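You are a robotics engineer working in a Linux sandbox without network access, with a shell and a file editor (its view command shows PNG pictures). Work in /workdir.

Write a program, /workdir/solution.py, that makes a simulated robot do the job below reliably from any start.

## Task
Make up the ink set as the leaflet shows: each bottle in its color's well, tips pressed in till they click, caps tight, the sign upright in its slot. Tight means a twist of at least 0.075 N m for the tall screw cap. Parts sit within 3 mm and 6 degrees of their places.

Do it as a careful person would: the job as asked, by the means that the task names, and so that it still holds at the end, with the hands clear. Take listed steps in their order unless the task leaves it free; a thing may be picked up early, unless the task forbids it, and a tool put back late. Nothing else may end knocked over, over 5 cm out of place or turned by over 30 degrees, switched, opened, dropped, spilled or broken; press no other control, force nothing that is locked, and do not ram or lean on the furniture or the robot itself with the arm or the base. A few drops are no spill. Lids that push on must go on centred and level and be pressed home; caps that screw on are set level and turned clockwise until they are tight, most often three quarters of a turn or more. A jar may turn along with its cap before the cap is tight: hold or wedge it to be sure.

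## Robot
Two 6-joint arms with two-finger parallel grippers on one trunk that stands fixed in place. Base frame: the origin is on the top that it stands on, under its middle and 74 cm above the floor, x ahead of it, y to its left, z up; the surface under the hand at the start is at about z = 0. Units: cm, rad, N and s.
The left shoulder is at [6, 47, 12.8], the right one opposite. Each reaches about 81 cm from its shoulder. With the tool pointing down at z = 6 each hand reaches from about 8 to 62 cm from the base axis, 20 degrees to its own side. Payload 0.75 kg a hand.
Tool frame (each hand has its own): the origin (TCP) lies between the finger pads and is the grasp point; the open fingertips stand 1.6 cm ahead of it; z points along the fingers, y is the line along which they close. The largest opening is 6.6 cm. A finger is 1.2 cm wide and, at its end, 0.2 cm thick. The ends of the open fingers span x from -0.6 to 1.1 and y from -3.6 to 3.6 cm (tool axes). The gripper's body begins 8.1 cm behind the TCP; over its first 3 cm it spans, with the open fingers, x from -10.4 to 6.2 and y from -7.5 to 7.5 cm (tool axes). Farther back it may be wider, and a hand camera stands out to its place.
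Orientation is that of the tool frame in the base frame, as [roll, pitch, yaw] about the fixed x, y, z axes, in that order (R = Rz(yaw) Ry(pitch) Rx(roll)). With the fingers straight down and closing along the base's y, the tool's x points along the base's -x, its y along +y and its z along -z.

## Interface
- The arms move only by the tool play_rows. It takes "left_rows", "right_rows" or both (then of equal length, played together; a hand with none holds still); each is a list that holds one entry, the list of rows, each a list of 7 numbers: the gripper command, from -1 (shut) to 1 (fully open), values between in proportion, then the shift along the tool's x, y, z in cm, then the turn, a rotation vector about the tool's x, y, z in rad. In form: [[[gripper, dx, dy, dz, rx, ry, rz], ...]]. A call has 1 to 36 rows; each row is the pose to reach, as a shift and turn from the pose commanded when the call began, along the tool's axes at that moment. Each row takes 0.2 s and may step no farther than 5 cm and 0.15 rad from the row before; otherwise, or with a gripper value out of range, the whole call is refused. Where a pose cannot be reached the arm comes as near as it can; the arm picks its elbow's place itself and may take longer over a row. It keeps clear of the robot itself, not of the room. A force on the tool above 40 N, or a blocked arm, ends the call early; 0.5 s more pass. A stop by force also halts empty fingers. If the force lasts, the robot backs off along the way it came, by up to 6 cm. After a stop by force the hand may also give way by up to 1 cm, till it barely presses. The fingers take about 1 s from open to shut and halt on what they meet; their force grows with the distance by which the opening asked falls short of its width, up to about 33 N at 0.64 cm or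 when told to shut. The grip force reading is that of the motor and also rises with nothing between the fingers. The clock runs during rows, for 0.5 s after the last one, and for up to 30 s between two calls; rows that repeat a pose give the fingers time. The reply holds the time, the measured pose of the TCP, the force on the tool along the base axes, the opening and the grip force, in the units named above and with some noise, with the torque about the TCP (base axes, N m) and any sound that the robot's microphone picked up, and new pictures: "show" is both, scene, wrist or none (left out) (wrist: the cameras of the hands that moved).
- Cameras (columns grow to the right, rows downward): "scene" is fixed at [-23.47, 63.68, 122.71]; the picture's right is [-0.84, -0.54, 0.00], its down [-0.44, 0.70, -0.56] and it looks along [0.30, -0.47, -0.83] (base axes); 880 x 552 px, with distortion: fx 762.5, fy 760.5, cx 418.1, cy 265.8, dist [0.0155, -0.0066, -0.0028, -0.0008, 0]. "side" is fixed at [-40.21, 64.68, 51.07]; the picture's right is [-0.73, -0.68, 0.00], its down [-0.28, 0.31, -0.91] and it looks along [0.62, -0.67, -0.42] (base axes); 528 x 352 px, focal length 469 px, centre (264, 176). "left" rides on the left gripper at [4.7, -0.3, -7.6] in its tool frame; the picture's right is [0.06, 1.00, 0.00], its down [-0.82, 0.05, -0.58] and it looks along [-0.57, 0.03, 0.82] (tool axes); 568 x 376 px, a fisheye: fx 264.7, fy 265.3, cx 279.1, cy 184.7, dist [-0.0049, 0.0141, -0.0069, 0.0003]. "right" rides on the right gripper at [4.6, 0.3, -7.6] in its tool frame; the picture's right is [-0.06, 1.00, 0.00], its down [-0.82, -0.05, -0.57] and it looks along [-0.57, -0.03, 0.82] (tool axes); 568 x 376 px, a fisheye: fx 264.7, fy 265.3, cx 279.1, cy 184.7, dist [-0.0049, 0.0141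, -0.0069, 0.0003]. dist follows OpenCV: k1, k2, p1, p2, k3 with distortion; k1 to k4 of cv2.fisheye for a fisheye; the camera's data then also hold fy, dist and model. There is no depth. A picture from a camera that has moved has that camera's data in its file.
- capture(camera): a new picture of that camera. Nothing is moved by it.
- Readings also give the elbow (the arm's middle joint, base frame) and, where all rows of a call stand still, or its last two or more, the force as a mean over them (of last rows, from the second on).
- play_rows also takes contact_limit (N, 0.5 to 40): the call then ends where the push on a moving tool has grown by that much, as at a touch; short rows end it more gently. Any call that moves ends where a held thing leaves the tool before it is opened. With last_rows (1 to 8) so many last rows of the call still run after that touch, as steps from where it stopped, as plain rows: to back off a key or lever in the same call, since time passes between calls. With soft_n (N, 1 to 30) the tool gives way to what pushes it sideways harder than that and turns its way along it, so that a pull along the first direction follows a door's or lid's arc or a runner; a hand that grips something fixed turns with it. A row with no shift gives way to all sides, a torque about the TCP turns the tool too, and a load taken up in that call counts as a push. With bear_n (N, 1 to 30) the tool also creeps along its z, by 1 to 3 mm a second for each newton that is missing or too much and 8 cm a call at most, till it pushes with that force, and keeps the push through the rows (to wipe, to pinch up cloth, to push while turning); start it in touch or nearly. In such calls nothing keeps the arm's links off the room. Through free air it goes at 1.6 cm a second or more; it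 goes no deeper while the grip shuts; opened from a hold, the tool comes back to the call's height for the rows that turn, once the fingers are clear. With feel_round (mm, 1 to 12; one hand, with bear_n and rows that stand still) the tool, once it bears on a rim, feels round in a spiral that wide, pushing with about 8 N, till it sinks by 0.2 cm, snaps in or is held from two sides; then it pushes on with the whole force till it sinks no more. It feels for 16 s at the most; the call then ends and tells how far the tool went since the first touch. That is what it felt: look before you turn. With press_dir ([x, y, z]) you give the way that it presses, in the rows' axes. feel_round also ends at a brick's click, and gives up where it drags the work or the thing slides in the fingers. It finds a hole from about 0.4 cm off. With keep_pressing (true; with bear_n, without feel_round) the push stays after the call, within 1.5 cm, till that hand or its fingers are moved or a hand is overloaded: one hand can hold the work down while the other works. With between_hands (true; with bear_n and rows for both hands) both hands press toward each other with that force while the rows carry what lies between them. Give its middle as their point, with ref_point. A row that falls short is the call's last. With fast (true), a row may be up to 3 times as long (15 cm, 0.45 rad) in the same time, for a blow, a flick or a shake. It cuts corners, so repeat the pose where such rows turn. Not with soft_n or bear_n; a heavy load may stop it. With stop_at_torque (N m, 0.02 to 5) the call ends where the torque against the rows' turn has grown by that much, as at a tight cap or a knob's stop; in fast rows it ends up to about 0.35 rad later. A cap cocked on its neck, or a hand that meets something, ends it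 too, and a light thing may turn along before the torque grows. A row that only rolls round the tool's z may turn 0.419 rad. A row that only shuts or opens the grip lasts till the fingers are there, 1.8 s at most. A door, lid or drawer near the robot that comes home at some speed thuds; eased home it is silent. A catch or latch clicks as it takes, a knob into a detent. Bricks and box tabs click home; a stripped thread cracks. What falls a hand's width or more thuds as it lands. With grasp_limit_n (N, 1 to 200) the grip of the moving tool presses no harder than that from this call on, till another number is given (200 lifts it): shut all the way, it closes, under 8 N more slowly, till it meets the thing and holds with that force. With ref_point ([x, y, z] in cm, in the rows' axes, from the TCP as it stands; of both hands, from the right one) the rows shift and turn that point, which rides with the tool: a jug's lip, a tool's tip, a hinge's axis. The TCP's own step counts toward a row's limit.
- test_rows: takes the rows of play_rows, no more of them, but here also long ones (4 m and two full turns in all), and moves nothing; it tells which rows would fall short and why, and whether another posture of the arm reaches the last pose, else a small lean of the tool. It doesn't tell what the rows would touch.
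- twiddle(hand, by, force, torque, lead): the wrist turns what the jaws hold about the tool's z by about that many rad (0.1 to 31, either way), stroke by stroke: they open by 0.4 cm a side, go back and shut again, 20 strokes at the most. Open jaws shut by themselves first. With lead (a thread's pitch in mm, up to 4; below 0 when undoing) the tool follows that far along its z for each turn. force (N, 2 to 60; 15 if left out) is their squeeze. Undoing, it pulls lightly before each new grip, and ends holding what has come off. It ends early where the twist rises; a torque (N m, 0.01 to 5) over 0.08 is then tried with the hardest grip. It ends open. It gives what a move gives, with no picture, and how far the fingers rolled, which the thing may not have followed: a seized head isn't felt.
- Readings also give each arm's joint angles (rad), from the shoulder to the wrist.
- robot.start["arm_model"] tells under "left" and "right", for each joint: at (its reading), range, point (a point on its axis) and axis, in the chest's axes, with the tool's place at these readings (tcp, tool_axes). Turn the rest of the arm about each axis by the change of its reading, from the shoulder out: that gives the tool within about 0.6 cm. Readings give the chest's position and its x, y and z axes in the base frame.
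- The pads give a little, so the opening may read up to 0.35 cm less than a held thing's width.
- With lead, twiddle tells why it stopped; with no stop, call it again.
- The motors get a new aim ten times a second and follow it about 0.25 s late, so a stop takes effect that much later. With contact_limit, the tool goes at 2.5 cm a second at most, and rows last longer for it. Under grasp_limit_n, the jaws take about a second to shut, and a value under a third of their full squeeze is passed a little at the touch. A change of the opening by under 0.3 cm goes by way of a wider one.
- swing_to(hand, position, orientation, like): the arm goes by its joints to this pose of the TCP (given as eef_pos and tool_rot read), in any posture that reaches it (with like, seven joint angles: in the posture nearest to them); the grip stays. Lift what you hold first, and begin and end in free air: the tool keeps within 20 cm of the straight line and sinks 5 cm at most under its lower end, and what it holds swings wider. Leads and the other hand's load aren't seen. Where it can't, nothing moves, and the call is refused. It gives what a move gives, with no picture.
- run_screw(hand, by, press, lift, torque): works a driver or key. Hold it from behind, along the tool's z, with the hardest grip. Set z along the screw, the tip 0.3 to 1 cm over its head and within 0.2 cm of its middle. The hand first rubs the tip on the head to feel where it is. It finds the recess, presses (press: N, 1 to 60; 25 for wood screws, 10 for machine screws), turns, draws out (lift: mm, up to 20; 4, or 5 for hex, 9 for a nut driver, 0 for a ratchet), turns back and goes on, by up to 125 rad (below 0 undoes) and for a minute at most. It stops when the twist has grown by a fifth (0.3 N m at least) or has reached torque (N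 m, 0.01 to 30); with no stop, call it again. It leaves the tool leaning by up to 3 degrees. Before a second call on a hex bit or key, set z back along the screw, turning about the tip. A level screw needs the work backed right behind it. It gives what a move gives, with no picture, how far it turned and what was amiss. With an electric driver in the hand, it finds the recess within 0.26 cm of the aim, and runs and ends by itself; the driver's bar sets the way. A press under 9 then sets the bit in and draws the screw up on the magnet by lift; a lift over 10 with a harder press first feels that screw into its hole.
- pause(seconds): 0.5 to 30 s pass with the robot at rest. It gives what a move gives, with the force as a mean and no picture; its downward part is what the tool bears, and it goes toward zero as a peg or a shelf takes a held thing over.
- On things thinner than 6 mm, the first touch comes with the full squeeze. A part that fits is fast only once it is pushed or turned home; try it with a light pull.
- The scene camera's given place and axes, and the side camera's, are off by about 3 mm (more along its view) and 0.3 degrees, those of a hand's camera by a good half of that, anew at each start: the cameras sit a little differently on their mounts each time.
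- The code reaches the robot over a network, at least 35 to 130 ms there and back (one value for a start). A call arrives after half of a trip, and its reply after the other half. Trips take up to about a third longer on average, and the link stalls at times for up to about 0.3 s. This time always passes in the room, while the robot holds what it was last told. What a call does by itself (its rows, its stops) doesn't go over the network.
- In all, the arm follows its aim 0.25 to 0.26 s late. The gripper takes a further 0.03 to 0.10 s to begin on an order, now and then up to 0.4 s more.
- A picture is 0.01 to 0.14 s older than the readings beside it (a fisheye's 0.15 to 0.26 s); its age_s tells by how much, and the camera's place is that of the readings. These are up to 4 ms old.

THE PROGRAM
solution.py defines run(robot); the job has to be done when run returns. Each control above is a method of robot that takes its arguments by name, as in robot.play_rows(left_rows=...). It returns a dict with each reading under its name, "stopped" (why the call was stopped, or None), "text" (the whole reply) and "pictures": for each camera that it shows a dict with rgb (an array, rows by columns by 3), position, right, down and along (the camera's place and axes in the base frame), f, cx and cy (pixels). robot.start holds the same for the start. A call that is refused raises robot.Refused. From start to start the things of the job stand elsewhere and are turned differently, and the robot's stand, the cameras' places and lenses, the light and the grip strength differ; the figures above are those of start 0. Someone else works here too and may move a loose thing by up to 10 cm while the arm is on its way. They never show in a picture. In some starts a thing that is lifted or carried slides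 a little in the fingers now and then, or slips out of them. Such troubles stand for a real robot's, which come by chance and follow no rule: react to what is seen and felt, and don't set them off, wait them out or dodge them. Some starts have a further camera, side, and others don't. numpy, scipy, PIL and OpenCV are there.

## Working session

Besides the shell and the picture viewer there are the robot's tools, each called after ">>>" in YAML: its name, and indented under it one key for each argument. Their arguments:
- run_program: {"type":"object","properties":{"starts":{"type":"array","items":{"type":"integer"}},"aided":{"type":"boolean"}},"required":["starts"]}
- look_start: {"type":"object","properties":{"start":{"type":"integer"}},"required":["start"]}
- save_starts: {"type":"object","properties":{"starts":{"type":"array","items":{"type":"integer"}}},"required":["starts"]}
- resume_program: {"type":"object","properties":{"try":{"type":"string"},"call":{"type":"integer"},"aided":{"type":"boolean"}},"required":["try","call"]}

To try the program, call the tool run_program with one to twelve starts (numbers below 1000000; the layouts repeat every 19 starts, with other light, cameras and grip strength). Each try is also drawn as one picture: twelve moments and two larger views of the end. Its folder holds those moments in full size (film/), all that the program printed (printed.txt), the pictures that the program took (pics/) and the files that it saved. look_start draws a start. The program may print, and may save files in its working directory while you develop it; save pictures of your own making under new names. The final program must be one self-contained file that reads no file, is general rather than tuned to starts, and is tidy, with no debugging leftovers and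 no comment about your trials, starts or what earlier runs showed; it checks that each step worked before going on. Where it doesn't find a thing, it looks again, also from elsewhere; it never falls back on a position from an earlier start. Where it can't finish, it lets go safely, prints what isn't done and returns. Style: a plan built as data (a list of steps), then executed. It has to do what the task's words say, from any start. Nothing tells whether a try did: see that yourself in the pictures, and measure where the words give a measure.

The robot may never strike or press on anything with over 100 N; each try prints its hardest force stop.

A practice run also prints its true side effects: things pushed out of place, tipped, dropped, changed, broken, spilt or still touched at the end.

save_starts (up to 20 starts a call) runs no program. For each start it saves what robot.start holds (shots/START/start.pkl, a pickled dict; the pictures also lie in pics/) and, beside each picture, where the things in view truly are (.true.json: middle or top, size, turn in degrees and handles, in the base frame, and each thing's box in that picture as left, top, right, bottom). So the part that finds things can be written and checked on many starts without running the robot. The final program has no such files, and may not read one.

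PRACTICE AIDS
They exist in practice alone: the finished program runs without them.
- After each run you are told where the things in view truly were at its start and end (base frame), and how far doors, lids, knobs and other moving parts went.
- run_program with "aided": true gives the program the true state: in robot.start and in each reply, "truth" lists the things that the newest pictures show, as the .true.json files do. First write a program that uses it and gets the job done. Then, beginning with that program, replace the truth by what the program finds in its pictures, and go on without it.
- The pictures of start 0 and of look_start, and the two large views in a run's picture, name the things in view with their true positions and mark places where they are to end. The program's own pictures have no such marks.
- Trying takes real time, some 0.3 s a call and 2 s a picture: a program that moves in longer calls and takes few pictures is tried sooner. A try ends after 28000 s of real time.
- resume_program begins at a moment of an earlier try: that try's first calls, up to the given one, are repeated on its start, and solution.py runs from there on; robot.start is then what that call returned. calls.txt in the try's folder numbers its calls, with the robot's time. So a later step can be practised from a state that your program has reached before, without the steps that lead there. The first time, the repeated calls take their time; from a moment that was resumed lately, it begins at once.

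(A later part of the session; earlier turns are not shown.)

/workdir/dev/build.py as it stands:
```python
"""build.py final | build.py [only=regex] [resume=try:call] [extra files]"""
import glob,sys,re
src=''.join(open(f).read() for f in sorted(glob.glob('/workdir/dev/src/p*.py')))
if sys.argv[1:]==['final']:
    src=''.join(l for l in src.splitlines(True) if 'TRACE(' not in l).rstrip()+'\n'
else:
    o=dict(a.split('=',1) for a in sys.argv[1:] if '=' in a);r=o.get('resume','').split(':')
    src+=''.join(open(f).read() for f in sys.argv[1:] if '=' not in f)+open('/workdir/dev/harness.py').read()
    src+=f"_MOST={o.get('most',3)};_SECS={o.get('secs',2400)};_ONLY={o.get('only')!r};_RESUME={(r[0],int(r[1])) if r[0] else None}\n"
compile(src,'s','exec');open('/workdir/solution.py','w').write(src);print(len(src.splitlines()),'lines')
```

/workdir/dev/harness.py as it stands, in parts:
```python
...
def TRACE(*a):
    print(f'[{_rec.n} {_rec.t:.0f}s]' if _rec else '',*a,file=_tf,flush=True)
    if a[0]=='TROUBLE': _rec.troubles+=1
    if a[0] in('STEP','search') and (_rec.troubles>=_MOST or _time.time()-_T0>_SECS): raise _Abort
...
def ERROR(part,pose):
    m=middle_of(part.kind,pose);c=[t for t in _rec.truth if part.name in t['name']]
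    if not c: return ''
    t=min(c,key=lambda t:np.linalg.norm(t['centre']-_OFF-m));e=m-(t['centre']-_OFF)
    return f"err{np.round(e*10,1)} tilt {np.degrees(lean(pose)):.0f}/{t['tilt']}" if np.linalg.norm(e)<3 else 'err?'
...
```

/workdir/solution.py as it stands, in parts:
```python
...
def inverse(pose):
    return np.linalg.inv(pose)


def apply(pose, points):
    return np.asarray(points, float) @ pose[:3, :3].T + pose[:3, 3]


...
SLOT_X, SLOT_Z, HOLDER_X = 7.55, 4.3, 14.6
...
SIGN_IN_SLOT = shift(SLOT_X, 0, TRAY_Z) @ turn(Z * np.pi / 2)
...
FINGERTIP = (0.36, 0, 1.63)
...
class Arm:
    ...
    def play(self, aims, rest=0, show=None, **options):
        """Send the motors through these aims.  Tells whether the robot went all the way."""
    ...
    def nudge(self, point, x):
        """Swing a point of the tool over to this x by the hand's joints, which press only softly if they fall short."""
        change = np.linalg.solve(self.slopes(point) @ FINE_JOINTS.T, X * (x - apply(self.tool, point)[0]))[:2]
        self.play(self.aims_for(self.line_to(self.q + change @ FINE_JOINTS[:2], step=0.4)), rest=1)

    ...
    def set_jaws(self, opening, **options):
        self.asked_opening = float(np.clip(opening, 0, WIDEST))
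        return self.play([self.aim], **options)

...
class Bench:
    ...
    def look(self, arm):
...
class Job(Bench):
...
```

```bash
cd /workdir; for s in 129 130 133 127 128; do echo == $s; grep -E 'RESULT (left|right)|TROUBLE' runs/047_start$s/trace.txt | cut -c1-130 | head -22; done; cat dev/src/p3*.py
```

```text
== 129
[96 229s] RESULT left 2.43 [ 2.82 -0.21 -0.36]
[194 400s] RESULT right 2.72 [ 3.2  -0.24 -0.37]
[249 504s] RESULT right 2.17 [ 2.79  0.67 -0.26]
[302 606s] RESULT right 2.62 [ 3.11  0.61 -0.31]
[357 710s] RESULT right 2.37 [ 2.95 -0.13 -0.31]
[412 816s] RESULT right 1.69 [ 2.29 -0.08 -0.28]
== 130
[124 294s] RESULT left 2.85 [ 3.37 -0.15 -0.36]
[198 428s] RESULT left 1.99 [ 2.61 -0.55 -0.3 ]
[263 550s] RESULT left 3.59 [ 4.16  0.11 -0.34]
[322 658s] RESULT left 3.38 [ 4.08  0.49 -0.38]
[374 760s] RESULT left 0.01 [ 0.36  0.04 -0.2 ]
[425 862s] RESULT left 2.39 [ 2.95  0.08 -0.27]
== 133
[130 356s] RESULT right 1.9 [ 2.15  0.19 -0.32]
[244 589s] RESULT left 2.19 [ 2.67 -0.38 -0.33]
[302 690s] RESULT left 1.41 [ 1.84 -0.26 -0.31]
[378 837s] RESULT right 1.67 [ 2.13  0.66 -0.28]
[431 946s] RESULT right 2.61 [ 3.08 -0.04 -0.38]
== 127
[133 355s] RESULT left -0.12 [ 0.11 -0.99 -0.25]
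[213 508s] RESULT left 1.88 [ 2.34 -0.5  -0.36]
[266 605s] RESULT left 2.73 [ 3.28  0.3  -0.42]
[338 738s] RESULT left -0.0 [ 0.43 -0.37 -0.24]
[386 833s] RESULT left 2.04 [ 2.54 -0.4  -0.32]
[452 963s] RESULT left 3.27 [ 3.78 -0.28 -0.4 ]
== 128
[93 256s] RESULT left 2.18 [ 2.62 -0.52 -0.36]
[146 352s] RESULT left 2.2 [ 2.58  0.04 -0.28]
[200 451s] RESULT left 2.02 [ 2.52  0.16 -0.36]
[266 574s] RESULT left 2.36 [ 2.75 -0.44 -0.37]
[331 698s] RESULT left 1.82 [ 2.26 -0.7  -0.34]
[398 830s] RESULT left 4.48 [ 4.85 -0.48 -0.57]
# ---------------------------------------------------------------------------------------------
# Pictures: cameras, colours, and fitting a model's edges to them
# ---------------------------------------------------------------------------------------------

class View:
    """One picture with the pose of its camera."""

    def __init__(self, picture, pose, balance, solids=()):
        self.pose, self.solids = pose, list(solids)
        self.focal = np.array([picture["f"], picture.get("fy", picture["f"])], float)
        self.centre = np.array([picture["cx"], picture["cy"]], float)
        self.fisheye = picture.get("model") == "fisheye"
        self.dist = np.array(picture.get("dist", np.zeros(5)), float)
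        self.image = cv2.GaussianBlur((picture["rgb"] * balance).astype(np.float32), (0, 0), 0.8)
        self.free = np.ones(self.image.shape[:2], np.float32)
        if self.fisheye:
            rows, columns = np.indices(self.free.shape)
            self.free[np.hypot(columns - self.centre[0], rows - self.centre[1]) > 1.06 * self.focal[0]] = 0

    @property
    def eye(self):
        return self.pose[:3, 3]

    def grain(self):
        """Direction of the edge at each pixel as a doubled angle, with a length that fades for faint edges."""
        dx, dy = (cv2.Sobel(self.image, -1, *order, scale=1 / 8) for order in ((1, 0), (0, 1)))
        xx, yy, xy = (dx * dx).sum(-1), (dy * dy).sum(-1), (dx * dy).sum(-1)
        noise = 4 + 6 * np.percentile((xx + yy)[self.free > 0], 30)
        return np.dstack([xx - yy, 2 * xy]) / (xx + yy + np.float32(noise))[..., None]

    def project(self, points):
        x, y, z = np.moveaxis((np.asarray(points, float) - self.eye) @ self.pose[:3, :3], -1, 0)
        k = self.dist
        if self.fisheye:
            radius = np.hypot(x, y) + 1e-9
            angle = np.arctan2(radius, z)
            gain = angle * np.polyval([*k[3::-1], 1], angle ** 2) / radius
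            flat = x * gain, y * gain
        else:
            x, y = np.clip([x / np.maximum(z, 1), y / np.maximum(z, 1)], -1.5, 1.5)
            r2 = x * x + y * y
            gain = np.polyval([k[4], k[1], k[0], 1], r2)
            flat = (x * gain + 2 * k[2] * x * y + k[3] * (r2 + 2 * x * x),
                    y * gain + 2 * k[3] * x * y + k[2] * (r2 + 2 * y * y))
        return np.stack(flat, -1) * self.focal + self.centre

    def scale(self, points):
        """Pixels per cm at these points."""
        return self.focal[0] / np.linalg.norm(points - self.eye, axis=-1)

    def blockers(self, others):
        solids = self.solids + list(others)
        return Obstacles(solids) if solids else None

    def sees(self, points, blockers):
        seen = sample(self.free, self.project(points)) > 0.9
        if blockers:
            seen[seen] = ~blockers.hide(self.eye, points[seen])
        return seen

    def whiten(self):
        """Take out the camera's colour cast by the white of the tray.  Gives the gains used."""
        lanes = [(x, y) for x in (-6.3, 0) for y in np.arange(-10, 10.1, 0.5)]
        lanes += [(x, y) for y in (-9.8, -3.5, 3.5, 9.8) for x in np.arange(-6.5, 6.1, 0.5)]
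        colours = sample(self.image, self.project(np.c_[lanes, np.full(len(lanes), TRAY_Z)]))
        colours = colours[is_pale(colours) & (colours.min(1) > 70) & (colours.max(1) < 245)]
        white = np.median(colours, axis=0) if len(colours) > 15 else np.ones(3)
        self.image *= white.mean() / white
        return white.mean() / white

    def cover(self, outline):
        """Rule out the part of the picture within a closed line of points."""
        dense = np.vstack([np.linspace(a, b, 12) for a, b in zip(outline, np.roll(outline, -1, 0))])
        polygon = [np.round(self.project(dense)).astype(np.int32)]
        cv2.fillPoly(self.free, polygon, 0)
        cv2.polylines(self.free, polygon, True, 0, 3)


def camera_pose(picture):
    u, _, v = np.linalg.svd(np.array([picture["right"], picture["down"], picture["along"]], float).T)
    pose = shift(*picture["position"])
    pose[:3, :3] = u @ v
    return pose


def sample(image, pixels):
    """Values of an image at fractional pixels of any array shape; zero outside it."""
    count, width = pixels.size // 2, 512
    grid = np.zeros((count // width + 1, width, 2), np.float32)
    grid.reshape(-1, 2)[:count] = pixels.reshape(-1, 2)
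    values = cv2.remap(image, grid, None, cv2.INTER_LINEAR)
    return values.reshape((-1,) + image.shape[2:])[:count].reshape(pixels.shape[:-1] + image.shape[2:])


def to_hsv(rgb):
    row = np.ascontiguousarray(rgb, np.float32).reshape(1, -1, 3)
    hsv = cv2.cvtColor(row, cv2.COLOR_RGB2HSV) if row.size else row
    return np.moveaxis(hsv.reshape(rgb.shape), -1, 0)


def has_hue(rgb, hue, width, saturation):
    h, s, v = to_hsv(rgb)
    return (np.abs(wrapped(h - hue, 360)) < width) & (s > saturation) & (v > 20)


def hue_direction(hue):
    rgb = cv2.cvtColor(np.float32([[[hue, 1, 1]]]), cv2.COLOR_HSV2RGB).ravel()
    return unit(rgb - rgb.mean())


def is_pale(rgb):
    return (rgb.min(-1) > 0.68 * rgb.max(-1)) & (rgb.max(-1) > 50)


def is_grey(rgb):
    return rgb.min(-1) > 0.56 * rgb.max(-1)


def is_wood(rgb):
    return has_hue(rgb, 35, 13, 0.22) & (rgb[..., 0] > 50)


def is_table(rgb):
    return (rgb[..., 2] > np.maximum(0.88 * rgb[..., 0], 50)) & (rgb[..., 2] < 1.6 * rgb[..., 0])


def is_dark(rgb):
    return rgb.max(-1) < 100


def is_black_or_gleaming(rgb):
    return is_dark(rgb) | is_pale(rgb)


def is_anything(rgb):
    return rgb.max(-1) > 0


# Points on a model's edges with their outward directions, the colour direction in which the inside
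# exceeds the outside, and tests for the colours on the two sides.
Edges = namedtuple("Edges", "points normals contrast inside outside")
# A model that gives the edges seen from a point, both in its own frame; its pose; and in the columns of
# spread, the independent twists by which that pose is likely to be off.
Body = namedtuple("Body", "model pose spread")
Fit = namedtuple("Fit", "poses covariance found share")
LIGHTER, BLUER = unit([1, 1, 1]), unit([-0.8, 0, 1])
ANY_CHANGE = unit([v for v in itertools.product((-1, 0, 1), repeat=3) if any(v)])


def edge_normals(points, along, outward, eye):
    normals = unit(np.cross(along, points - eye))
    return normals * np.sign((normals * outward).sum(-1))[:, None]


def find_edges(view, edges, pixels, directions, reach):
    """For each point, whether a fitting edge lies within reach pixels of it, and how far out."""
    span = np.ceil(reach.max()) + 3
    steps = np.arange(-span, span + 0.1, 0.5)
    line = pixels[:, None] + directions[:, None] * steps[:, None]
    colours, free = sample(view.image, line), sample(view.free, line) > 0.9
    drop = ((colours[:, :-2] - colours[:, 2:]) @ np.atleast_2d(edges.contrast).T).max(-1)
    before, peak, after = drop[:, 4:-6], drop[:, 5:-5], drop[:, 6:-4]
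    offsets = steps[6:-6]
    good = (peak > 2.5) & (peak >= before) & (peak >= after) & (np.abs(offsets) <= reach[:, None])
    good &= edges.inside(colours[:, 2:-10]) & edges.outside(colours[:, 12:]) & free[:, 4:-8] & free[:, 10:-2]
    best = np.arange(len(pixels)), (good * peak * np.exp(-(offsets / reach[:, None]) ** 2)).argmax(1)
    bend = before[best] - 2 * peak[best] + after[best]
    return good[best], offsets[best[1]] + 0.25 * (before[best] - after[best]) / np.minimum(bend, -1e-6)


def fit_bodies(views, bodies, pivot, others=()):
    """Move bodies about a pivot, each by the same amounts of its twists, until their edges lie on the pictures'."""
    amounts = np.zeros(bodies[0].spread.shape[1])
    poses, prior = [body.pose for body in bodies], np.eye(len(amounts))
    sights = [(view, view.blockers(others)) for view in views]
    for narrowing in (1, 0.6, 0.35, 0.15, 0.05):
        rows, offsets, reaches, visible = [np.zeros((0, len(amounts)))], [[]], [[]], 0
        for (view, blockers), (body, pose) in itertools.product(sights, zip(bodies, poses)):
            middle = pivot + body.spread[:3] @ amounts
            for edges in body.model(apply(inverse(pose), view.eye)):
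                points, normals = apply(pose, edges.points), edges.normals @ pose[:3, :3].T
                pixels = view.project(points)
                seen = view.sees(points, blockers)
                if not seen.any():
                    continue
                points, normals, pixels = points[seen], normals[seen], pixels[seen]
                slope = (view.project(points + 0.01 * normals) - pixels) / 0.01
                row = np.c_[normals, np.cross(points - middle, normals)] @ body.spread
                row *= np.linalg.norm(slope, axis=1)[:, None]
                reach = 1.8 + narrowing * np.minimum(2.5 * np.linalg.norm(row, axis=1), 14)
                good, offset = find_edges(view, edges, pixels, unit(slope), reach)
                rows.append(row[good])
                offsets.append(offset[good])
                reaches.append(reach[good])
                visible += len(points)
        rows, reaches = np.vstack(rows), np.concatenate(reaches)
        goals = np.concatenate(offsets) + rows @ amounts
        for softness in (0.6, 0.4, 0.3, 0.3, 0.3):
            weighted = rows.T / (1 + ((goals - rows @ amounts) / (softness * reaches)) ** 2) ** 2
            information = prior + weighted @ rows
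            amounts = np.linalg.solve(information, weighted @ goals)
        poses = [nudged(shift(*pivot), body.spread @ amounts) @ shift(*-pivot) @ body.pose for body in bodies]
    found, spread = int((np.abs(goals - rows @ amounts) < 1.2).sum()), bodies[0].spread
    return Fit(poses, spread @ np.linalg.solve(information, spread.T), found, found / max(visible, 1))


def rectangle_edges(eye, corners, bottom, top, step, facing=1, sheen=0.0):
    """Outline of an upright block, or with facing = -1 of an upright shaft, as points and normals.

    A wall seen at a slant of less than sheen mirrors the floor, so that the outline is its top edge.
    """
    points, normals = [], []
    for axis, end in itertools.product((0, 1), (0, 1)):
        low, high = corners[:, 1 - axis]
        along, outward = np.eye(3)[1 - axis], np.eye(3)[axis] * (2 * end - 1) * facing
        line = np.outer(np.linspace(low + 0.35, high - 0.35, int((high - low) / step)), along)
        line[:, axis], line[:, 2] = corners[end, axis], top
        slant = unit(eye - line) @ outward
        wall = slant * (top - bottom) / np.linalg.norm(eye - line, axis=1)
        line[slant > sheen, 2] = bottom
        line = line[(slant < sheen) | (wall < 0.002) | (wall > 0.018)]  # a sliver of wall blurs its two edges into one
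        points.append(line)
        normals.append(edge_normals(line, along, outward, eye))
    return np.vstack(points), np.vstack(normals)


def board_edges(eye):
    return [Edges(*rectangle_edges(eye, BOARD, 0, BOARD_Z, 1.0), unit([1, 0, -1]), is_wood, is_table)]


def tray_edges(eye):
    edges = [Edges(*rectangle_edges(eye, TRAY, BOARD_Z, TRAY_Z, 0.7), BLUER, is_pale, is_wood)]
    for colour in COLOURS.values():
        def painted(rgb, colour=colour):
            return has_hue(rgb, colour.hue, colour.width, 0.4)
        outlines = [rectangle_edges(eye, np.add(colour.well, [[-half], [half]]), TRAY_Z, WELL_Z, 0.35, facing, 0.14)
                    for half, facing in ((WELL_OUTSIDE, 1), (WELL_INSIDE, -1))]
        edges.append(Edges(*map(np.vstack, zip(*outlines)), hue_direction(colour.hue), painted, is_pale))
    return edges


def place_view(view, board, pivot, spread, others=(), slip=0.0):
    """Correct a view's pose by the edges of the board and of the tray, which may have slid by slip (x, y, turn).

    Gives the fit and the tray's pose.
    """
    slides = slip * np.transpose([[*X, 0, 0, 0], [*Y, 0, 0, 0], [*np.cross(Z, pivot), *Z]])
    bodies = [Body(board_edges, board, np.c_[spread, 0 * slides]), Body(tray_edges, np.eye(4), np.c_[spread, slides])]
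    fit = fit_bodies([view], bodies, pivot, others)
    correction = board @ inverse(fit.poses[0])
    view.pose = correction @ view.pose
    return fit, levelled(correction @ fit.poses[1])


def best_well_match(view, poses):
    """Of many guesses at the tray's pose, the one that puts the rims on their colours, and how well."""
    rim = np.array([(x, y, 0) for x, y in itertools.product((-1.7, 0, 1.7), repeat=2) if x or y])
    scores = np.zeros(len(poses))
    for colour in COLOURS.values():
        paint = has_hue(view.image, colour.hue, colour.width, 0.58 if colour.hue < 60 else 0.42)
        paint = cv2.GaussianBlur(paint.astype(np.float32), (0, 0), 2.5)
        points = np.einsum("nij,pj->npi", poses[:, :3, :3], rim + (*colour.well, WELL_Z)) + poses[:, None, :3, 3]
        scores += np.sqrt(sample(paint, view.project(points)).mean(1)) / len(COLOURS)
    return poses[scores.argmax()], scores.max()


# The outline of a finger as the hand's camera sees it, y counted from the finger's pad.
FINGER_OUTLINE = np.array([[1.92, 2.86, -4.0], [0.9, 0, 1.63], [-0.137, 0, 1.638], [-2.478, 0.592, -5.5]])
FINGER_ROOT = np.array([[-3.2, 0.3, -5.6], [-4, 0.3, -7.5], [-4, 9, -9.5],
                        [2.7, 9, -8.5], [2.75, 7, -4.2], [2.75, 3.1, -4.6]])


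def finger_edges(opening):
    def model(eye):
        points, normals = [], []
        for side in (-1, 1):
            corners = (FINGER_OUTLINE + Y * opening / 2) * (1, side, 1)
            spans = np.linspace(0.35, 0.95, 12), np.linspace(0.25, 0.75, 6), np.linspace(0.05, 0.85, 14)
            for start, end, span in zip(corners, corners[1:], spans):
                line = start + np.outer(span, end - start)
                points.append(line)
                normals.append(edge_normals(line, end - start, line - corners.mean(0), eye))
        return [Edges(np.vstack(points), np.vstack(normals), -LIGHTER, is_dark, is_anything)]
    return model


def ring_edges(eye, radius, z, facing=1):
    points = circle(radius, z, int(10 + 22 * radius))
    outward = unit(points * (1, 1, 0)) * facing
    return points, edge_normals(points, np.cross(Z, outward), outward, eye)


def meets_profile(profile, eye, points):
    """Whether the lines of sight through these points meet a round body."""
    rays = points[:, None] + unit(points - eye)[:, None] * np.arange(-4, 4, 0.15)[:, None]
    radii, heights = np.transpose(profile)
    return (np.hypot(rays[..., 0], rays[..., 1]) < np.interp(rays[..., 2], heights, radii, 0, 0)).any(1)


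def profile_edges(profile, eye):
    """Outline of a round body as points and normals."""
    corners = np.array(profile, float)
    faces = unit(np.diff(corners, axis=0)[:, ::-1] * (1, -1))
    points, normals = [], []
    for start, end, (out, up), before in zip(corners[1:], corners[2:], faces[1:], faces):
        if before[0] * up - before[1] * out > 0:
            ring = circle(*start, int(10 + 22 * start[0]))
            radial = unit(ring * (1, 1, 0))
            below, above = radial * before[0] + Z * before[1], radial * out + Z * up
            rim = ((eye - ring) * below).sum(1) * ((eye - ring) * above).sum(1) < 0
            points.append(ring[rim])
            normals.append(edge_normals(ring, np.cross(Z, radial), below + above, eye)[rim])
        cosine = (start[0] - up * (eye[2] - start[1]) / (out + 1e-9)) / (np.hypot(*eye[:2]) + 1e-9)
        for angle in heading(eye) + np.arccos(cosine) * np.array([-1, 1]) if abs(cosine) < 1 else ():
            axes = np.array([[np.cos(angle), np.sin(angle), 0], Z])
            count = round(np.linalg.norm(np.cross((end - start) @ axes, unit(eye))) / 0.22)
            points.append((start + np.outer((np.arange(count) + 0.5) / max(count, 1), end - start)) @ axes)
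            normals.append(np.tile((out, up) @ axes, (count, 1)))
    points, normals = np.vstack(points), np.vstack(normals)
    clear = ~meets_profile(profile, eye, points + 0.08 * normals)
    return points[clear], normals[clear]


def box_edges(low, high, eye, step=0.25):
    """Outline of a block as points and normals."""
    bounds = np.array([low, high], float)
    front = np.array([eye < bounds[0], eye > bounds[1]])
    points, normals = [], []
    for axis, first, second in itertools.product(range(3), (0, 1), (0, 1)):
        a, b = (axis + 1) % 3, (axis + 2) % 3
        if front[first, a] != front[second, b]:
            along = np.eye(3)[axis]
            count = int(np.linalg.norm(np.cross(along, unit(eye - bounds.mean(0)))) * (high[axis] - low[axis]) / step)
            line = np.outer(np.linspace(low[axis], high[axis], count + 2)[1:-1], along)
            line[:, a], line[:, b] = bounds[first, a], bounds[second, b]
            points.append(line)
            normals.append(edge_normals(line, along, line - bounds.mean(0), eye))
    return np.vstack(points), np.vstack(normals)


def tip_edges(eye):
    outlines = [profile_edges(TIP.profile, eye)]
    if unit(eye)[2] > 0.3:
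        outlines.append(profile_edges([(0, 2.0), *TIP.profile[-3:]], eye))  # the nozzle before the collar
    return [Edges(*map(np.vstack, zip(*outlines)), ANY_CHANGE, is_grey, is_anything)]


def cap_edges(eye):
    """Seen nearly along its axis the cap's wall mirrors what is behind it, and only its top shows."""
    end_on = unit(eye - CAP.radius * unit(eye * (1, 1, 0)))[2] > 0.993
    profile = [(0, 4.0), (1.19, 4.0), *CAP.profile[-3:]] if end_on else CAP.profile
    return [Edges(*profile_edges(profile, eye), -LIGHTER, is_black_or_gleaming, is_anything)]


def bottle_edges(colour):
    def inked(rgb):
        return has_hue(rgb, colour.hue, colour.width + 4, 0.2)

    def model(eye):
        tint = hue_direction(colour.hue)
        points, normals = box_edges((-1.27, -1.27, 0.15), (1.27, 1.27, 3.9), eye)
        clear = ~meets_profile([(1.2, 4.4), (0.9, 4.9), (0.9, 6.2)], eye, points + 0.1 * normals)
        edges = [Edges(points[clear], normals[clear], [tint, unit(tint - LIGHTER)], inked, is_anything),
                 Edges(*profile_edges(BOTTLE.profile, eye), ANY_CHANGE, is_grey, is_anything)]
        if unit(eye - Z * BOTTLE.height)[2] > 0.4:
            edges.append(Edges(*ring_edges(eye, 0.57, BOTTLE.height, -1), LIGHTER, is_grey, is_anything))
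        for face in (turn(Z * spin) for spin in QUARTER_TURNS):
            own_eye = eye @ face[:3, :3]
            if unit(own_eye - (1.4, 0, 3.2))[0] > 0.25:
                points, normals = box_edges((1.34, -1.07, 2.67), (1.34, 1.07, 3.87), own_eye)
                edges.append(Edges(apply(face, points), apply(face, normals), [LIGHTER, -tint], is_grey, is_anything))
        return edges
    return model


def sign_edges(eye):
    points, normals = box_edges((-4, -0.15, 0), (4, 0.15, SIGN.height), eye)
    return [Edges(points, normals, -LIGHTER, is_dark, is_anything)]
```

```bash
cd /workdir/dev; sed -n '/def stand_sign/,/def clear_hands/p' src_044/p8*.py | cut -c1-200; cd ..; for d in runs/044_*; do echo $d; sed -n '/STEP sign/,$p' $d/trace.txt | grep -E 'LOWERED|confirm|TROUBLE' | tail -4 | cut -c1-170; done
```

```text
    def stand_sign(self):
        """Put the sign into its slot and slide it up to one wall, so that it cannot topple through the play."""
        sign = self.find_sign()
        arm, target = self.fetch(sign, nudged(SIGN_IN_SLOT, np.r_[0, 0, 0, -0.008 * Y]))
        self.insert(arm, target)
        arm.nudge(SIGN.pad, X * (SLOT_X + 0.3 - apply(arm.tool, SIGN.pad)[0]))
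        self.let_go(arm, sign, target, fitted=True)
        self.confirm(sign, self.look_at(sign.middle, arm.sign * Y - X))
        TRACE("RESULT", arm.side, round(np.degrees(sign.pose[0, 2]), 2), (sign.middle - middle_of(SIGN, SIGN_IN_SLOT)) * 10)
        if lean(sign.pose) > 0.04:
            raise Trouble("the sign leans")

    def clear_hands(self):
runs/044_start127
[815 1431s] confirm sign 0.53 8 [-0.05  0.   -0.02 -0.    0.02 -0.06] err[-0.5 -0.1 -0.1] tilt 6/6 
[835 1475s] LOWERED sign [-0.02  0.03  0.  ] [-0.65  0.71 11.06  0.35 -0.16 -0.22]
[850 1499s] LOWERED sign [-0.02  0.02  0.  ] [-0.2   0.49 -0.43  0.7   0.74  0.43]
[857 1515s] confirm sign 0.66 6 [ 0.25 -0.05 -0.43  0.03  0.72 -0.99] err[ 0.2 -0.1 -0.7] tilt 0/0 
runs/044_start128
[813 1426s] confirm sign 0.54 6 [-0.22  0.37  0.02 -0.02 -0.53 -0.52] err[ 0.   0.2 -0.3] tilt 6/6 
[815 1428s] confirm sign 0.47 8 [-0.05  0.51  0.01 -0.03  0.08 -0.1 ] err[ 0.   0.7 -0.3] tilt 6/6 
[839 1469s] LOWERED sign [-0.02  0.03  0.  ] [-0.32  0.48 -0.37  0.35  0.75  0.11]
[846 1484s] confirm sign 0.66 6 [ 0.35 -0.08 -0.32  0.01  0.93 -0.66] err[-0.4 -0.2 -0.6] tilt 0/0 
runs/044_start129
[1117 1857s] confirm sign 0.53 6 [-0.12 -0.47 -0.    0.03 -0.3   0.02] err[-0.8 -0.8  0.5] tilt 4/4 
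[1119 1859s] confirm sign 0.69 13 [-0.04 -0.11 -0.01  0.   -0.12  0.21] err[-0.8 -0.6  0.4] tilt 5/4 
[1143 1905s] LOWERED sign [-0.02  0.03  0.  ] [-0.88  1.59  0.39  0.93  0.29 -0.51]
[1150 1920s] confirm sign 0.7 6 [ 0.09 -0.71 -0.24 -0.01  0.36 -1.06] err[-0.9 -0.6 -0.5] tilt 0/0 
runs/044_start130
[797 1396s] confirm sign 0.66 7 [-0.01  0.29 -0.02 -0.02 -0.01  0.33] err[ 0.1  0.  -0.4] tilt 3/3 
[799 1399s] confirm sign 0.75 13 [-0.06 -0.01 -0.03 -0.   -0.12  0.32] err[ 0.2 -0.1 -0.5] tilt 3/3 
[829 1457s] LOWERED sign [-0.02  0.03  0.  ] [ 0.33  1.    0.08  0.8   0.5  -0.07]
[836 1472s] confirm sign 0.66 6 [ 0.17  0.55 -0.35  0.01  2.25 -0.92] err[-0.5  0.7 -0.7] tilt 2/2 
runs/044_start131
[834 1453s] confirm sign 0.7 7 [-0.92 -0.3  -0.02  0.02  0.31  0.28] err[ 0.3  0.  -1.1] tilt 0/0 
[836 1455s] confirm sign 0.75 8 [-0.85 -0.26 -0.03  0.01  0.34  0.04] err[-0.2 -0.3 -1.1] tilt 1/0 
[861 1500s] LOWERED sign [-0.02  0.03  0.  ] [-0.1   0.39  0.46  0.74  0.09 -0.36]
[868 1516s] confirm sign 0.62 6 [ 0.23 -0.11 -0.27 -0.01  2.55 -0.94] err[-0.2  0.1 -0.6] tilt 2/2 
runs/044_start133
[890 1647s] confirm sign 0.72 10 [ 0.8   0.15 -0.05 -0.01 -0.82  0.27] err[-0.5 -1.5  0.4] tilt 5/4 
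[913 1693s] LOWERED sign [-0.02 -0.03  0.  ] [-0.18 -0.94 10.08 -0.43 -0.11  0.14]
[930 1726s] LOWERED sign [-0.01 -0.03  0.  ] [-0.1  -0.96  0.66 -1.14  0.28  0.12]
[937 1742s] confirm sign 0.71 6 [ 0.04  0.22 -0.31  0.01  0.63  0.86] err[-0.2  0.7 -0.6] tilt 0/0 
runs/044_start135
[852 1484s] confirm sign 0.46 7 [-0.02 -0.14 -0.02  0.01 -0.06  0.23] err[-0.4 -0.4 -0.2] tilt 6/6 
[854 1486s] confirm sign 0.67 13 [ 0.05  0.13  0.03 -0.01  0.16  0.83] err[-0.2 -0.4 -0.2] tilt 6/6 
[880 1533s] LOWERED sign [-0.02  0.03  0.  ] [-1.11  0.72  3.03  0.86 -0.03 -0.32]
[887 1548s] confirm sign 0.66 5 [ 0.17 -0.23 -0.33  0.03  2.22 -1.21] err[-0.4  0.2 -0.7] tilt 2/2 
runs/044_start143
[883 1756s] LOWERED sign [-0.03  0.02  0.  ] [ 0.78  0.62 11.01  0.46 -0.32 -0.05]
[896 1780s] LOWERED sign [-0.01  0.05  0.  ] [ 0.28  0.32 11.01 -0.18  0.03  0.12]
[915 1815s] LOWERED sign [-0.06  0.03  0.  ] [-1.    0.57  0.65  1.22  0.58  0.1 ]
[921 1825s] confirm sign 0.67 7 [ 0.02  0.87 -0.5   0.07  1.05 -0.81] err[-0.6  0.9 -0.8] tilt 1/0 
runs/044_start144
[768 1470s] confirm sign 0.44 7 [ 0.17  0.35 -0.01 -0.03  0.33  0.5 ] err[-0.5  0.1  0.1] tilt 5/6 
[770 1472s] confirm sign 0.48 8 [-0.04 -0.04 -0.    0.   -0.02 -0.  ] err[-0.6  0.   0.1] tilt 5/6 
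[795 1521s] LOWERED sign [-0.02  0.03  0.  ] [ 0.2   0.6  -0.01  0.97  0.69 -0.18]
[802 1536s] confirm sign 0.65 6 [ 0.12 -0.48 -0.25 -0.02  2.72 -1.13] err[-0.3 -1.3 -0.6] tilt 2/2 
runs/044_start145
[775 1315s] confirm sign 0.65 6 [ 0.08 -0.17 -0.01  0.01  0.21  0.02] err[-0.3 -0.1  0. ] tilt 6/6 
[777 1318s] confirm sign 0.72 13 [ 0.01  0.07 -0.04 -0.01 -0.06  0.11] err[-0.4 -0.1 -0. ] tilt 6/6 
[802 1366s] LOWERED sign [-0.03  0.03  0.  ] [-1.12  1.08  4.42  0.39  0.24 -0.09]
[809 1381s] confirm sign 0.65 6 [ 0.23 -0.79 -0.39  0.05  2.31 -1.  ] err[-0.6 -0.3 -0.7] tilt 2/2 
```

```bash
cd /workdir/dev; sed -n '/def ERROR/,/^def /p' harness.py; cat > x_cage.py <<'E'


def _cage(self, arm):
    sign=self.sign
    def see(what):
        b=apply(self.look(arm).pose @ inverse(arm.mount), FINGERTIP)
        TRACE('CAGE',what,'between',round((b[0]-SLOT_X)*10,1),'open',arm.opening,ERROR(sign,inverse(self.board)@SIGN_IN_SLOT))
    see('gripped')
    for k,(off,gap) in enumerate([(None,.55),(0,.55),(None,.55),(None,.4),(-.1,.55),(None,.4),(.1,.55),(None,.4),(0,.55),(None,.4)]):
        if off is not None: arm.nudge(FINGERTIP,SLOT_X+off)
        arm.set_jaws(gap,rest=6);see('caged')
        arm.set_jaws(3,rest=3);see('  open')
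        arm.play([arm.aim],rest=15);see('  later')
Job.set_flush=_cage
_ss=Job.stand_sign
def _stand(self):
    try: _ss(self)
    except Trouble as t: TRACE('RESULT',t)
Job.stand_sign=_stand
E
python build.py only=sign most=20 secs=3200 x_cage.py && cd /tmp/x_start1 && python /workdir/solution.py && echo ok
```

```text
def ERROR(part,pose):
    m=middle_of(part.kind,pose);c=[t for t in _rec.truth if part.name in t['name']]
    if not c: return ''
    t=min(c,key=lambda t:np.linalg.norm(t['centre']-_OFF-m));e=m-(t['centre']-_OFF)
    return f"err{np.round(e*10,1)} tilt {np.degrees(lean(pose)):.0f}/{t['tilt']}" if np.linalg.norm(e)<3 else 'err?'
_vi=View.__init__
def _init(s,picture,pose,balance,solids=()): _vi(s,picture,pose,balance,solids);s.call=picture.get('call');s.balance=balance
2033 lines
ok
```

>>> run_program:
  starts: [129,130,128]
  aided: true

```text
start 129: the program ran to its end; ended at 335 s after 154 calls; force stops 0; side effects: none; picture: runs/048_start129/film.png
truly, at the start (base frame, cm): square red bottle middle [43.6, 35.6, 3.1], turned 146.0 degrees; square orange bottle middle [34.2, 23.9, 4.3], turned -164.0 degrees; square yellow bottle middle [51.6, 30.1, 4.3], turned -139.0 degrees; square green bottle middle [48.2, 17.1, 4.3], turned 91.0 degrees; square blue bottle middle [48.5, 9.5, 4.3], turned 115.0 degrees; square purple bottle middle [19.8, 14.5, 4.3], turned -146.0 degrees; rainbow sign middle [48.7, 0.0, 7.5], turned -90.0 degrees; dropper tip middle [31.2, -28.6, 2.8], turned -114.0 degrees; tall screw cap middle [49.4, -19.1, 3.3], turned -155.0 degrees; dropper tip middle [44.8, -36.0, 1.6], turned 176.0 degrees; tall screw cap middle [34.2, -15.8, 3.3], turned 61.0 degrees; dropper tip middle [24.1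, 1.2, 2.8], turned -143.0 degrees; tall screw cap middle [13.7, -25.3, 2.1], turned -129.0 degrees; dropper tip middle [36.0, -36.6, 1.6], turned 57.0 degrees; tall screw cap middle [18.7, -36.0, 2.1], turned 142.0 degrees; dropper tip middle [24.0, 9.4, 2.8], turned 164.0 degrees
truly, at the end (base frame, cm): square red bottle middle [43.6, 35.6, 3.1], turned 146.0 degrees; square orange bottle middle [34.2, 23.9, 4.3], turned -164.0 degrees; square yellow bottle middle [51.6, 30.1, 4.3], turned -140.0 degrees; square green bottle middle [48.2, 17.1, 4.3], turned 90.0 degrees; square blue bottle middle [48.5, 9.5, 4.3], turned 115.0 degrees; square purple bottle middle [19.8, 14.5, 4.3], turned -147.0 degrees; rainbow sign middle [42.0, 0.0, 9.5], turned -90.0 degrees; dropper tip middle [31.2, -28.6, 2.8], turned -114.0 degrees; tall screw cap middle [49.4, -19.1, 3.3], turned -155.0 degrees; dropper tip middle [44.8, -36.0, 1.6], turned 176.0 degrees; tall screw cap middle [34.2, -15.8, 3.3], turned 61.0 degrees; dropper tip middle [24.1, 1.2, 2.8], turned -143.0 degrees; tall screw cap middle [13.7, -25.3, 2.1], turned -129.0 degrees; dropper tip middle [36.0, -36.6, 1.6], turned 57.0 degrees; tall screw cap middle [18.7, -36.0, 2.1], turned 142.0 degrees; dropper tip middle [24.0, 9.4, 2.8], turned 164.0 degrees
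real 416 cpu 91 calls 154

start 130: the program ran to its end; ended at 354 s after 158 calls; force stops 0; side effects: none; picture: runs/048_start130/film.png
truly, at the start (base frame, cm): square red bottle middle [36.7, 20.2, 4.3], turned 28.0 degrees; square orange bottle middle [16.0, -1.7, 4.3], turned -37.0 degrees; square yellow bottle middle [26.3, 28.2, 4.3], turned 10.0 degrees; square green bottle middle [15.9, 13.7, 4.3], turned 50.0 degrees; square blue bottle middle [49.5, 30.6, 3.1], turned 104.0 degrees; square purple bottle middle [20.3, 40.6, 3.1], turned 103.0 degrees; rainbow sign middle [43.7, 5.0, 7.5], turned -90.0 degrees; dropper tip middle [31.2, -29.0, 1.6], turned 7.0 degrees; tall screw cap middle [10.6, -19.7, 2.1], turned -137.0 degrees; dropper tip middle [32.9, -9.5, 2.8], turned 167.0 degrees; tall screw cap middle [22.3, -29.8, 2.1], turned -97.0 degrees; dropper tip middle [24.7, -9.0, 2.8], turned -58.0 degrees; tall screw cap middle [29.7, -18.4, 3.3], turned -47.0 degrees; dropper tip middle [41.2, 5.8, 2.8], turned -115.0 degrees; tall screw cap middle [46.6, -25.1, 3.3], turned 16.0 degrees; dropper tip middle [40.5, -26.4, 2.8], turned -21.0 degrees
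truly, at the end (base frame, cm): square red bottle middle [36.7, 20.2, 4.3], turned 28.0 degrees; square orange bottle middle [16.0, -1.7, 4.3], turned -37.0 degrees; square yellow bottle middle [26.3, 28.2, 4.3], turned 10.0 degrees; square green bottle middle [15.9, 13.7, 4.3], turned 50.0 degrees; square blue bottle middle [49.5, 30.6, 3.1], turned 104.0 degrees; square purple bottle middle [20.3, 40.6, 3.1], turned 103.0 degrees; rainbow sign middle [36.6, 5.0, 9.4], turned -90.0 degrees; dropper tip middle [31.2, -29.0, 1.6], turned 7.0 degrees; tall screw cap middle [10.6, -19.7, 2.1], turned -137.0 degrees; dropper tip middle [32.9, -9.5, 2.8], turned 167.0 degrees; tall screw cap middle [22.3, -29.8, 2.1], turned -97.0 degrees; dropper tip middle [24.7, -9.0, 2.8], turned -58.0 degrees; tall screw cap middle [29.7, -18.4, 3.3], turned -46.0 degrees; dropper tip middle [41.2, 5.8, 2.8], turned -115.0 degrees; tall screw cap middle [46.6, -25.1, 3.3], turned 16.0 degrees; dropper tip middle [40.5, -26.4, 2.8], turned -21.0 degrees
real 421 cpu 95 calls 158

start 128: the program ran to its end; ended at 356 s after 142 calls; force stops 0; side effects: none; picture: runs/048_start128/film.png
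truly, at the start (base frame, cm): square red bottle middle [13.5, 23.8, 4.3], turned -17.0 degrees; square orange bottle middle [8.3, 13.2, 4.3], turned -29.0 degrees; square yellow bottle middle [34.7, 28.3, 4.3], turned 108.0 degrees; square green bottle middle [24.8, 40.1, 1.4], turned -38.0 degrees; square blue bottle middle [18.0, 36.0, 4.3], turned -82.0 degrees; square purple bottle middle [8.9, 7.1, 4.3], turned -14.0 degrees; rainbow sign middle [38.7, 5.0, 7.5], turned -90.0 degrees; dropper tip middle [14.5, 14.7, 2.8], turned 152.0 degrees; tall screw cap middle [25.0, -24.7, 3.3], turned 127.0 degrees; dropper tip middle [28.0, -32.4, 1.6], turned -57.0 degrees; tall screw cap middle [44.1, -18.9, 2.1], turned -174.0 degrees; dropper tip middle [13.2, -6.3, 2.8], turned 43.0 degrees; tall screw cap middle [32.1, -10.0, 3.3], turned 68.0 degrees; dropper tip middle [38.3, 12.0, 2.8], turned -123.0 degrees; tall screw cap middle [21.8, -29.1, 2.1], turned -178.0 degrees; dropper tip middle [38.4, -3.0, 2.8], turned -101.0 degrees
truly, at the end (base frame, cm): square red bottle middle [13.5, 23.8, 4.3], turned -17.0 degrees; square orange bottle middle [8.3, 13.2, 4.3], turned -29.0 degrees; square yellow bottle middle [34.7, 28.3, 4.3], turned 108.0 degrees; square green bottle middle [24.8, 40.1, 1.4], turned -38.0 degrees; square blue bottle middle [18.0, 36.0, 4.3], turned -82.0 degrees; square purple bottle middle [8.9, 7.1, 4.3], turned -14.0 degrees; rainbow sign middle [32.0, 5.0, 9.5], turned -90.0 degrees; dropper tip middle [14.5, 14.7, 2.8], turned 152.0 degrees; tall screw cap middle [25.0, -24.7, 3.3], turned 127.0 degrees; dropper tip middle [28.0, -32.4, 1.6], turned -57.0 degrees; tall screw cap middle [44.1, -18.9, 2.1], turned -174.0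 degrees; dropper tip middle [13.2, -6.3, 2.8], turned 43.0 degrees; tall screw cap middle [32.1, -10.0, 3.3], turned 68.0 degrees; dropper tip middle [38.3, 12.0, 2.8], turned -123.0 degrees; tall screw cap middle [21.8, -29.1, 2.1], turned -178.0 degrees; dropper tip middle [38.4, -3.0, 2.8], turned -101.0 degrees
real 435 cpu 98 calls 142
```

```bash
cd /workdir; for s in 129 130 128; do echo == $s; grep -E 'CAGE|RESULT|TROUBLE' runs/048_start$s/trace.txt | cut -d' ' -f4- | sed 's/  */ /g' | cut -c1-100 ; done
```

```text
== 129
gripped between 0.6 open 0.18 err[-0.4 0. -0.3] tilt 0/0
caged between 0.3 open 0.57 err[-0.5 -0. -0.3] tilt 0/0
 open between 0.5 open 2.97 err[-4.4 -0. 0.7] tilt 0/4
 later between 0.5 open 2.97 err[-4.4 -0. 0.7] tilt 0/4
caged between -0.6 open 0.54 err[-0.5 -0. -0.3] tilt 0/0
 open between -1.0 open 3.03 err[-4.4 -0. 0.7] tilt 0/4
 later between -0.7 open 3.03 err[-4.5 -0. 0.7] tilt 0/4
caged between -0.8 open 0.45 err[-0.5 -0. -0.3] tilt 0/0
 open between -1.0 open 2.97 err[-0.5 -0. -0.3] tilt 0/0
 later between -1.0 open 2.97 err[-0.5 -0. -0.3] tilt 0/0
caged between -0.1 open 0.33 err[-0.5 -0. -0.3] tilt 0/0
 open between -0.2 open 3.03 err[ 1.5 -0. -0.3] tilt 0/2
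 later between -0.3 open 3.03 err[ 1.6 -0. -0.3] tilt 0/2
caged between -1.8 open 0.63 err[-0.5 -0. -0.3] tilt 0/0
 open between -2.0 open 3.03 err[ 2.5 -0. -0.3] tilt 0/2
 later between -2.5 open 3.03 err[ 2.6 -0. -0.3] tilt 0/2
caged between -2.6 open 0.48 err[ 0.6 -0. -0.3] tilt 0/1
 open between -2.5 open 2.97 err[ 3.7 -0. 0.7] tilt 0/4
 later between -2.6 open 2.97 err[ 3.7 -0. 0.7] tilt 0/4
caged between 1.1 open 0.57 err[-0.5 -0. -0.3] tilt 0/0
 open between 1.6 open 2.97 err[ 3.5 -0. 0.7] tilt 0/4
 later between 1.9 open 2.97 err[ 3.6 -0. 0.7] tilt 0/4
caged between 1.6 open 0.33 err[-1.4 -0. -0.3] tilt 0/0
 open between 1.4 open 3.03 err[-2.4 -0. -0.3] tilt 0/2
 later between 1.5 open 3.03 err[-2.4 -0. -0.3] tilt 0/2
caged between -2.5 open 0.63 err[ 1.6 -0. -0.3] tilt 0/2
 open between -2.6 open 3.03 err[ 2.6 -0. -0.3] tilt 0/3
 later between -2.3 open 3.03 err[ 2.6 -0. -0.3] tilt 0/3
caged between -2.1 open 0.45 err[ 0.6 -0. -0.3] tilt 0/1
 open between -2.2 open 2.97 err[-0.4 -0. -0.3] tilt 0/0
 later between -2.2 open 2.97 err[-0.4 -0. -0.3] tilt 0/0
right -0.18 [ 0.1 0.63 -0.32]
== 130
gripped between 0.6 open 0.21 err[-0.5 -0. -0.3] tilt 0/1
caged between 0.8 open 0.61 err[-0.6 -0. -0.3] tilt 0/0
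 open between 0.7 open 3.0 err[-0.4 0. -0.3] tilt 0/0
 later between 0.5 open 3.0 err[-0.5 0. -0.3] tilt 0/0
caged between -0.7 open 0.61 err[-0.5 0. -0.3] tilt 0/0
 open between -0.7 open 3.0 err[-0.5 0. -0.3] tilt 0/0
 later between -0.8 open 3.0 err[-0.5 0. -0.3] tilt 0/0
caged between -0.7 open 0.61 err[-0.5 0. -0.3] tilt 0/0
 open between -0.8 open 3.0 err[-0.5 0. -0.3] tilt 0/0
 later between -0.8 open 3.0 err[-0.5 0. -0.3] tilt 0/0
caged between -0.8 open 0.4 err[ 0.6 0. -0.3] tilt 0/0
 open between -0.7 open 3.0 err[ 1.5 0. -0.3] tilt 0/2
 later between -0.6 open 3.0 err[ 1.5 0. -0.3] tilt 0/2
caged between -1.9 open 0.61 err[ 0.5 0. -0.3] tilt 0/1
 open between -2.2 open 3.0 err[3.7 0. 0.7] tilt 0/4
 later between -1.8 open 3.0 err[3.6 0. 0.7] tilt 0/4
caged between -1.5 open 0.4 err[ 0.6 0. -0.3] tilt 0/1
 open between -1.5 open 3.0 err[-0.3 0. -0.3] tilt 0/0
 later between -1.5 open 3.0 err[-0.4 0. -0.3] tilt 0/0
caged between 1.2 open 0.61 err[-0.4 0. -0.3] tilt 0/0
 open between 1.2 open 3.0 err[-0.4 0. -0.3] tilt 0/0
 later between 1.1 open 3.0 err[-0.4 0. -0.3] tilt 0/0
caged between 1.2 open 0.4 err[-0.4 0. -0.3] tilt 0/0
 open between 1.2 open 3.0 err[-0.4 0. -0.3] tilt 0/0
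 later between 1.2 open 3.0 err[-0.4 0. -0.3] tilt 0/0
caged between -0.7 open 0.61 err[-0.3 0. -0.3] tilt 0/0
 open between -1.0 open 3.0 err[3.9 0. 0.7] tilt 0/4
 later between -0.9 open 3.0 err[3.8 0. 0.7] tilt 0/4
caged between -0.7 open 0.4 err[-0.3 0. -0.3] tilt 0/1
 open between -0.9 open 3.0 err[3.9 0. 0.7] tilt 0/4
 later between -0.9 open 3.0 err[3.9 0. 0.7] tilt 0/4
left -4.35 [-4.38 -0.23 -0.25]
the sign leans
== 128
gripped between 0.8 open 0.19 err[-1. -0. -0.3] tilt 0/1
caged between 1.1 open 0.57 err[-1. -0. -0.3] tilt 0/0
 open between 0.7 open 2.96 err[-1. -0. -0.3] tilt 0/0
 later between 0.9 open 2.96 err[-1. -0. -0.3] tilt 0/0
caged between 0.3 open 0.53 err[-1. -0. -0.3] tilt 0/0
 open between -0.1 open 3.04 err[-0.8 0. -0.3] tilt 0/0
 later between -0.3 open 3.04 err[-0.9 0. -0.3] tilt 0/0
caged between -0.6 open 0.49 err[-0.9 0. -0.3] tilt 0/0
 open between -0.9 open 3.0 err[ 1.1 0. -0.3] tilt 0/2
 later between -1.0 open 3.0 err[ 1.2 0. -0.3] tilt 0/2
caged between -1.1 open 0.38 err[ 0.2 0. -0.3] tilt 0/1
 open between -1.2 open 2.96 err[ 1.2 0. -0.3] tilt 0/2
 later between -1.1 open 2.96 err[ 1.2 0. -0.3] tilt 0/2
caged between -0.3 open 0.53 err[-0.9 0. -0.3] tilt 0/0
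 open between 0.0 open 3.04 err[-4.8 0. 0.7] tilt 0/4
 later between -0.0 open 3.04 err[-4.7 0. 0.7] tilt 0/4
caged between -0.2 open 0.49 err[-0.9 0. -0.3] tilt 0/0
 open between -0.2 open 3.0 err[-4.8 0. 0.7] tilt 0/4
 later between -0.2 open 3.0 err[-4.8 0. 0.7] tilt 0/4
caged between 1.8 open 0.57 err[-0.9 0. -0.3] tilt 0/0
 open between 1.5 open 2.96 err[ 1.2 0. -0.3] tilt 0/2
 later between 1.3 open 2.96 err[ 1.2 0. -0.3] tilt 0/2
caged between 1.4 open 0.34 err[-0.8 0. -0.3] tilt 0/0
 open between 1.6 open 3.04 err[-3.7 0. -0.3] tilt 0/3
 later between 1.4 open 3.04 err[-3.8 0. -0.3] tilt 0/3
caged between -1.0 open 0.49 err[ 0.2 0. -0.3] tilt 0/0
 open between -0.6 open 3.0 err[-0.6 0. -0.3] tilt 0/0
 later between -0.7 open 3.0 err[-0.7 0. -0.3] tilt 0/0
caged between -0.8 open 0.42 err[ 0.3 0. -0.3] tilt 0/0
 open between -1.0 open 3.0 err[-0.7 0. -0.3] tilt 0/0
 later between -1.1 open 3.0 err[-0.7 0. -0.3] tilt 0/0
left 0.01 [ 0.18 -0.14 -0.29]
```

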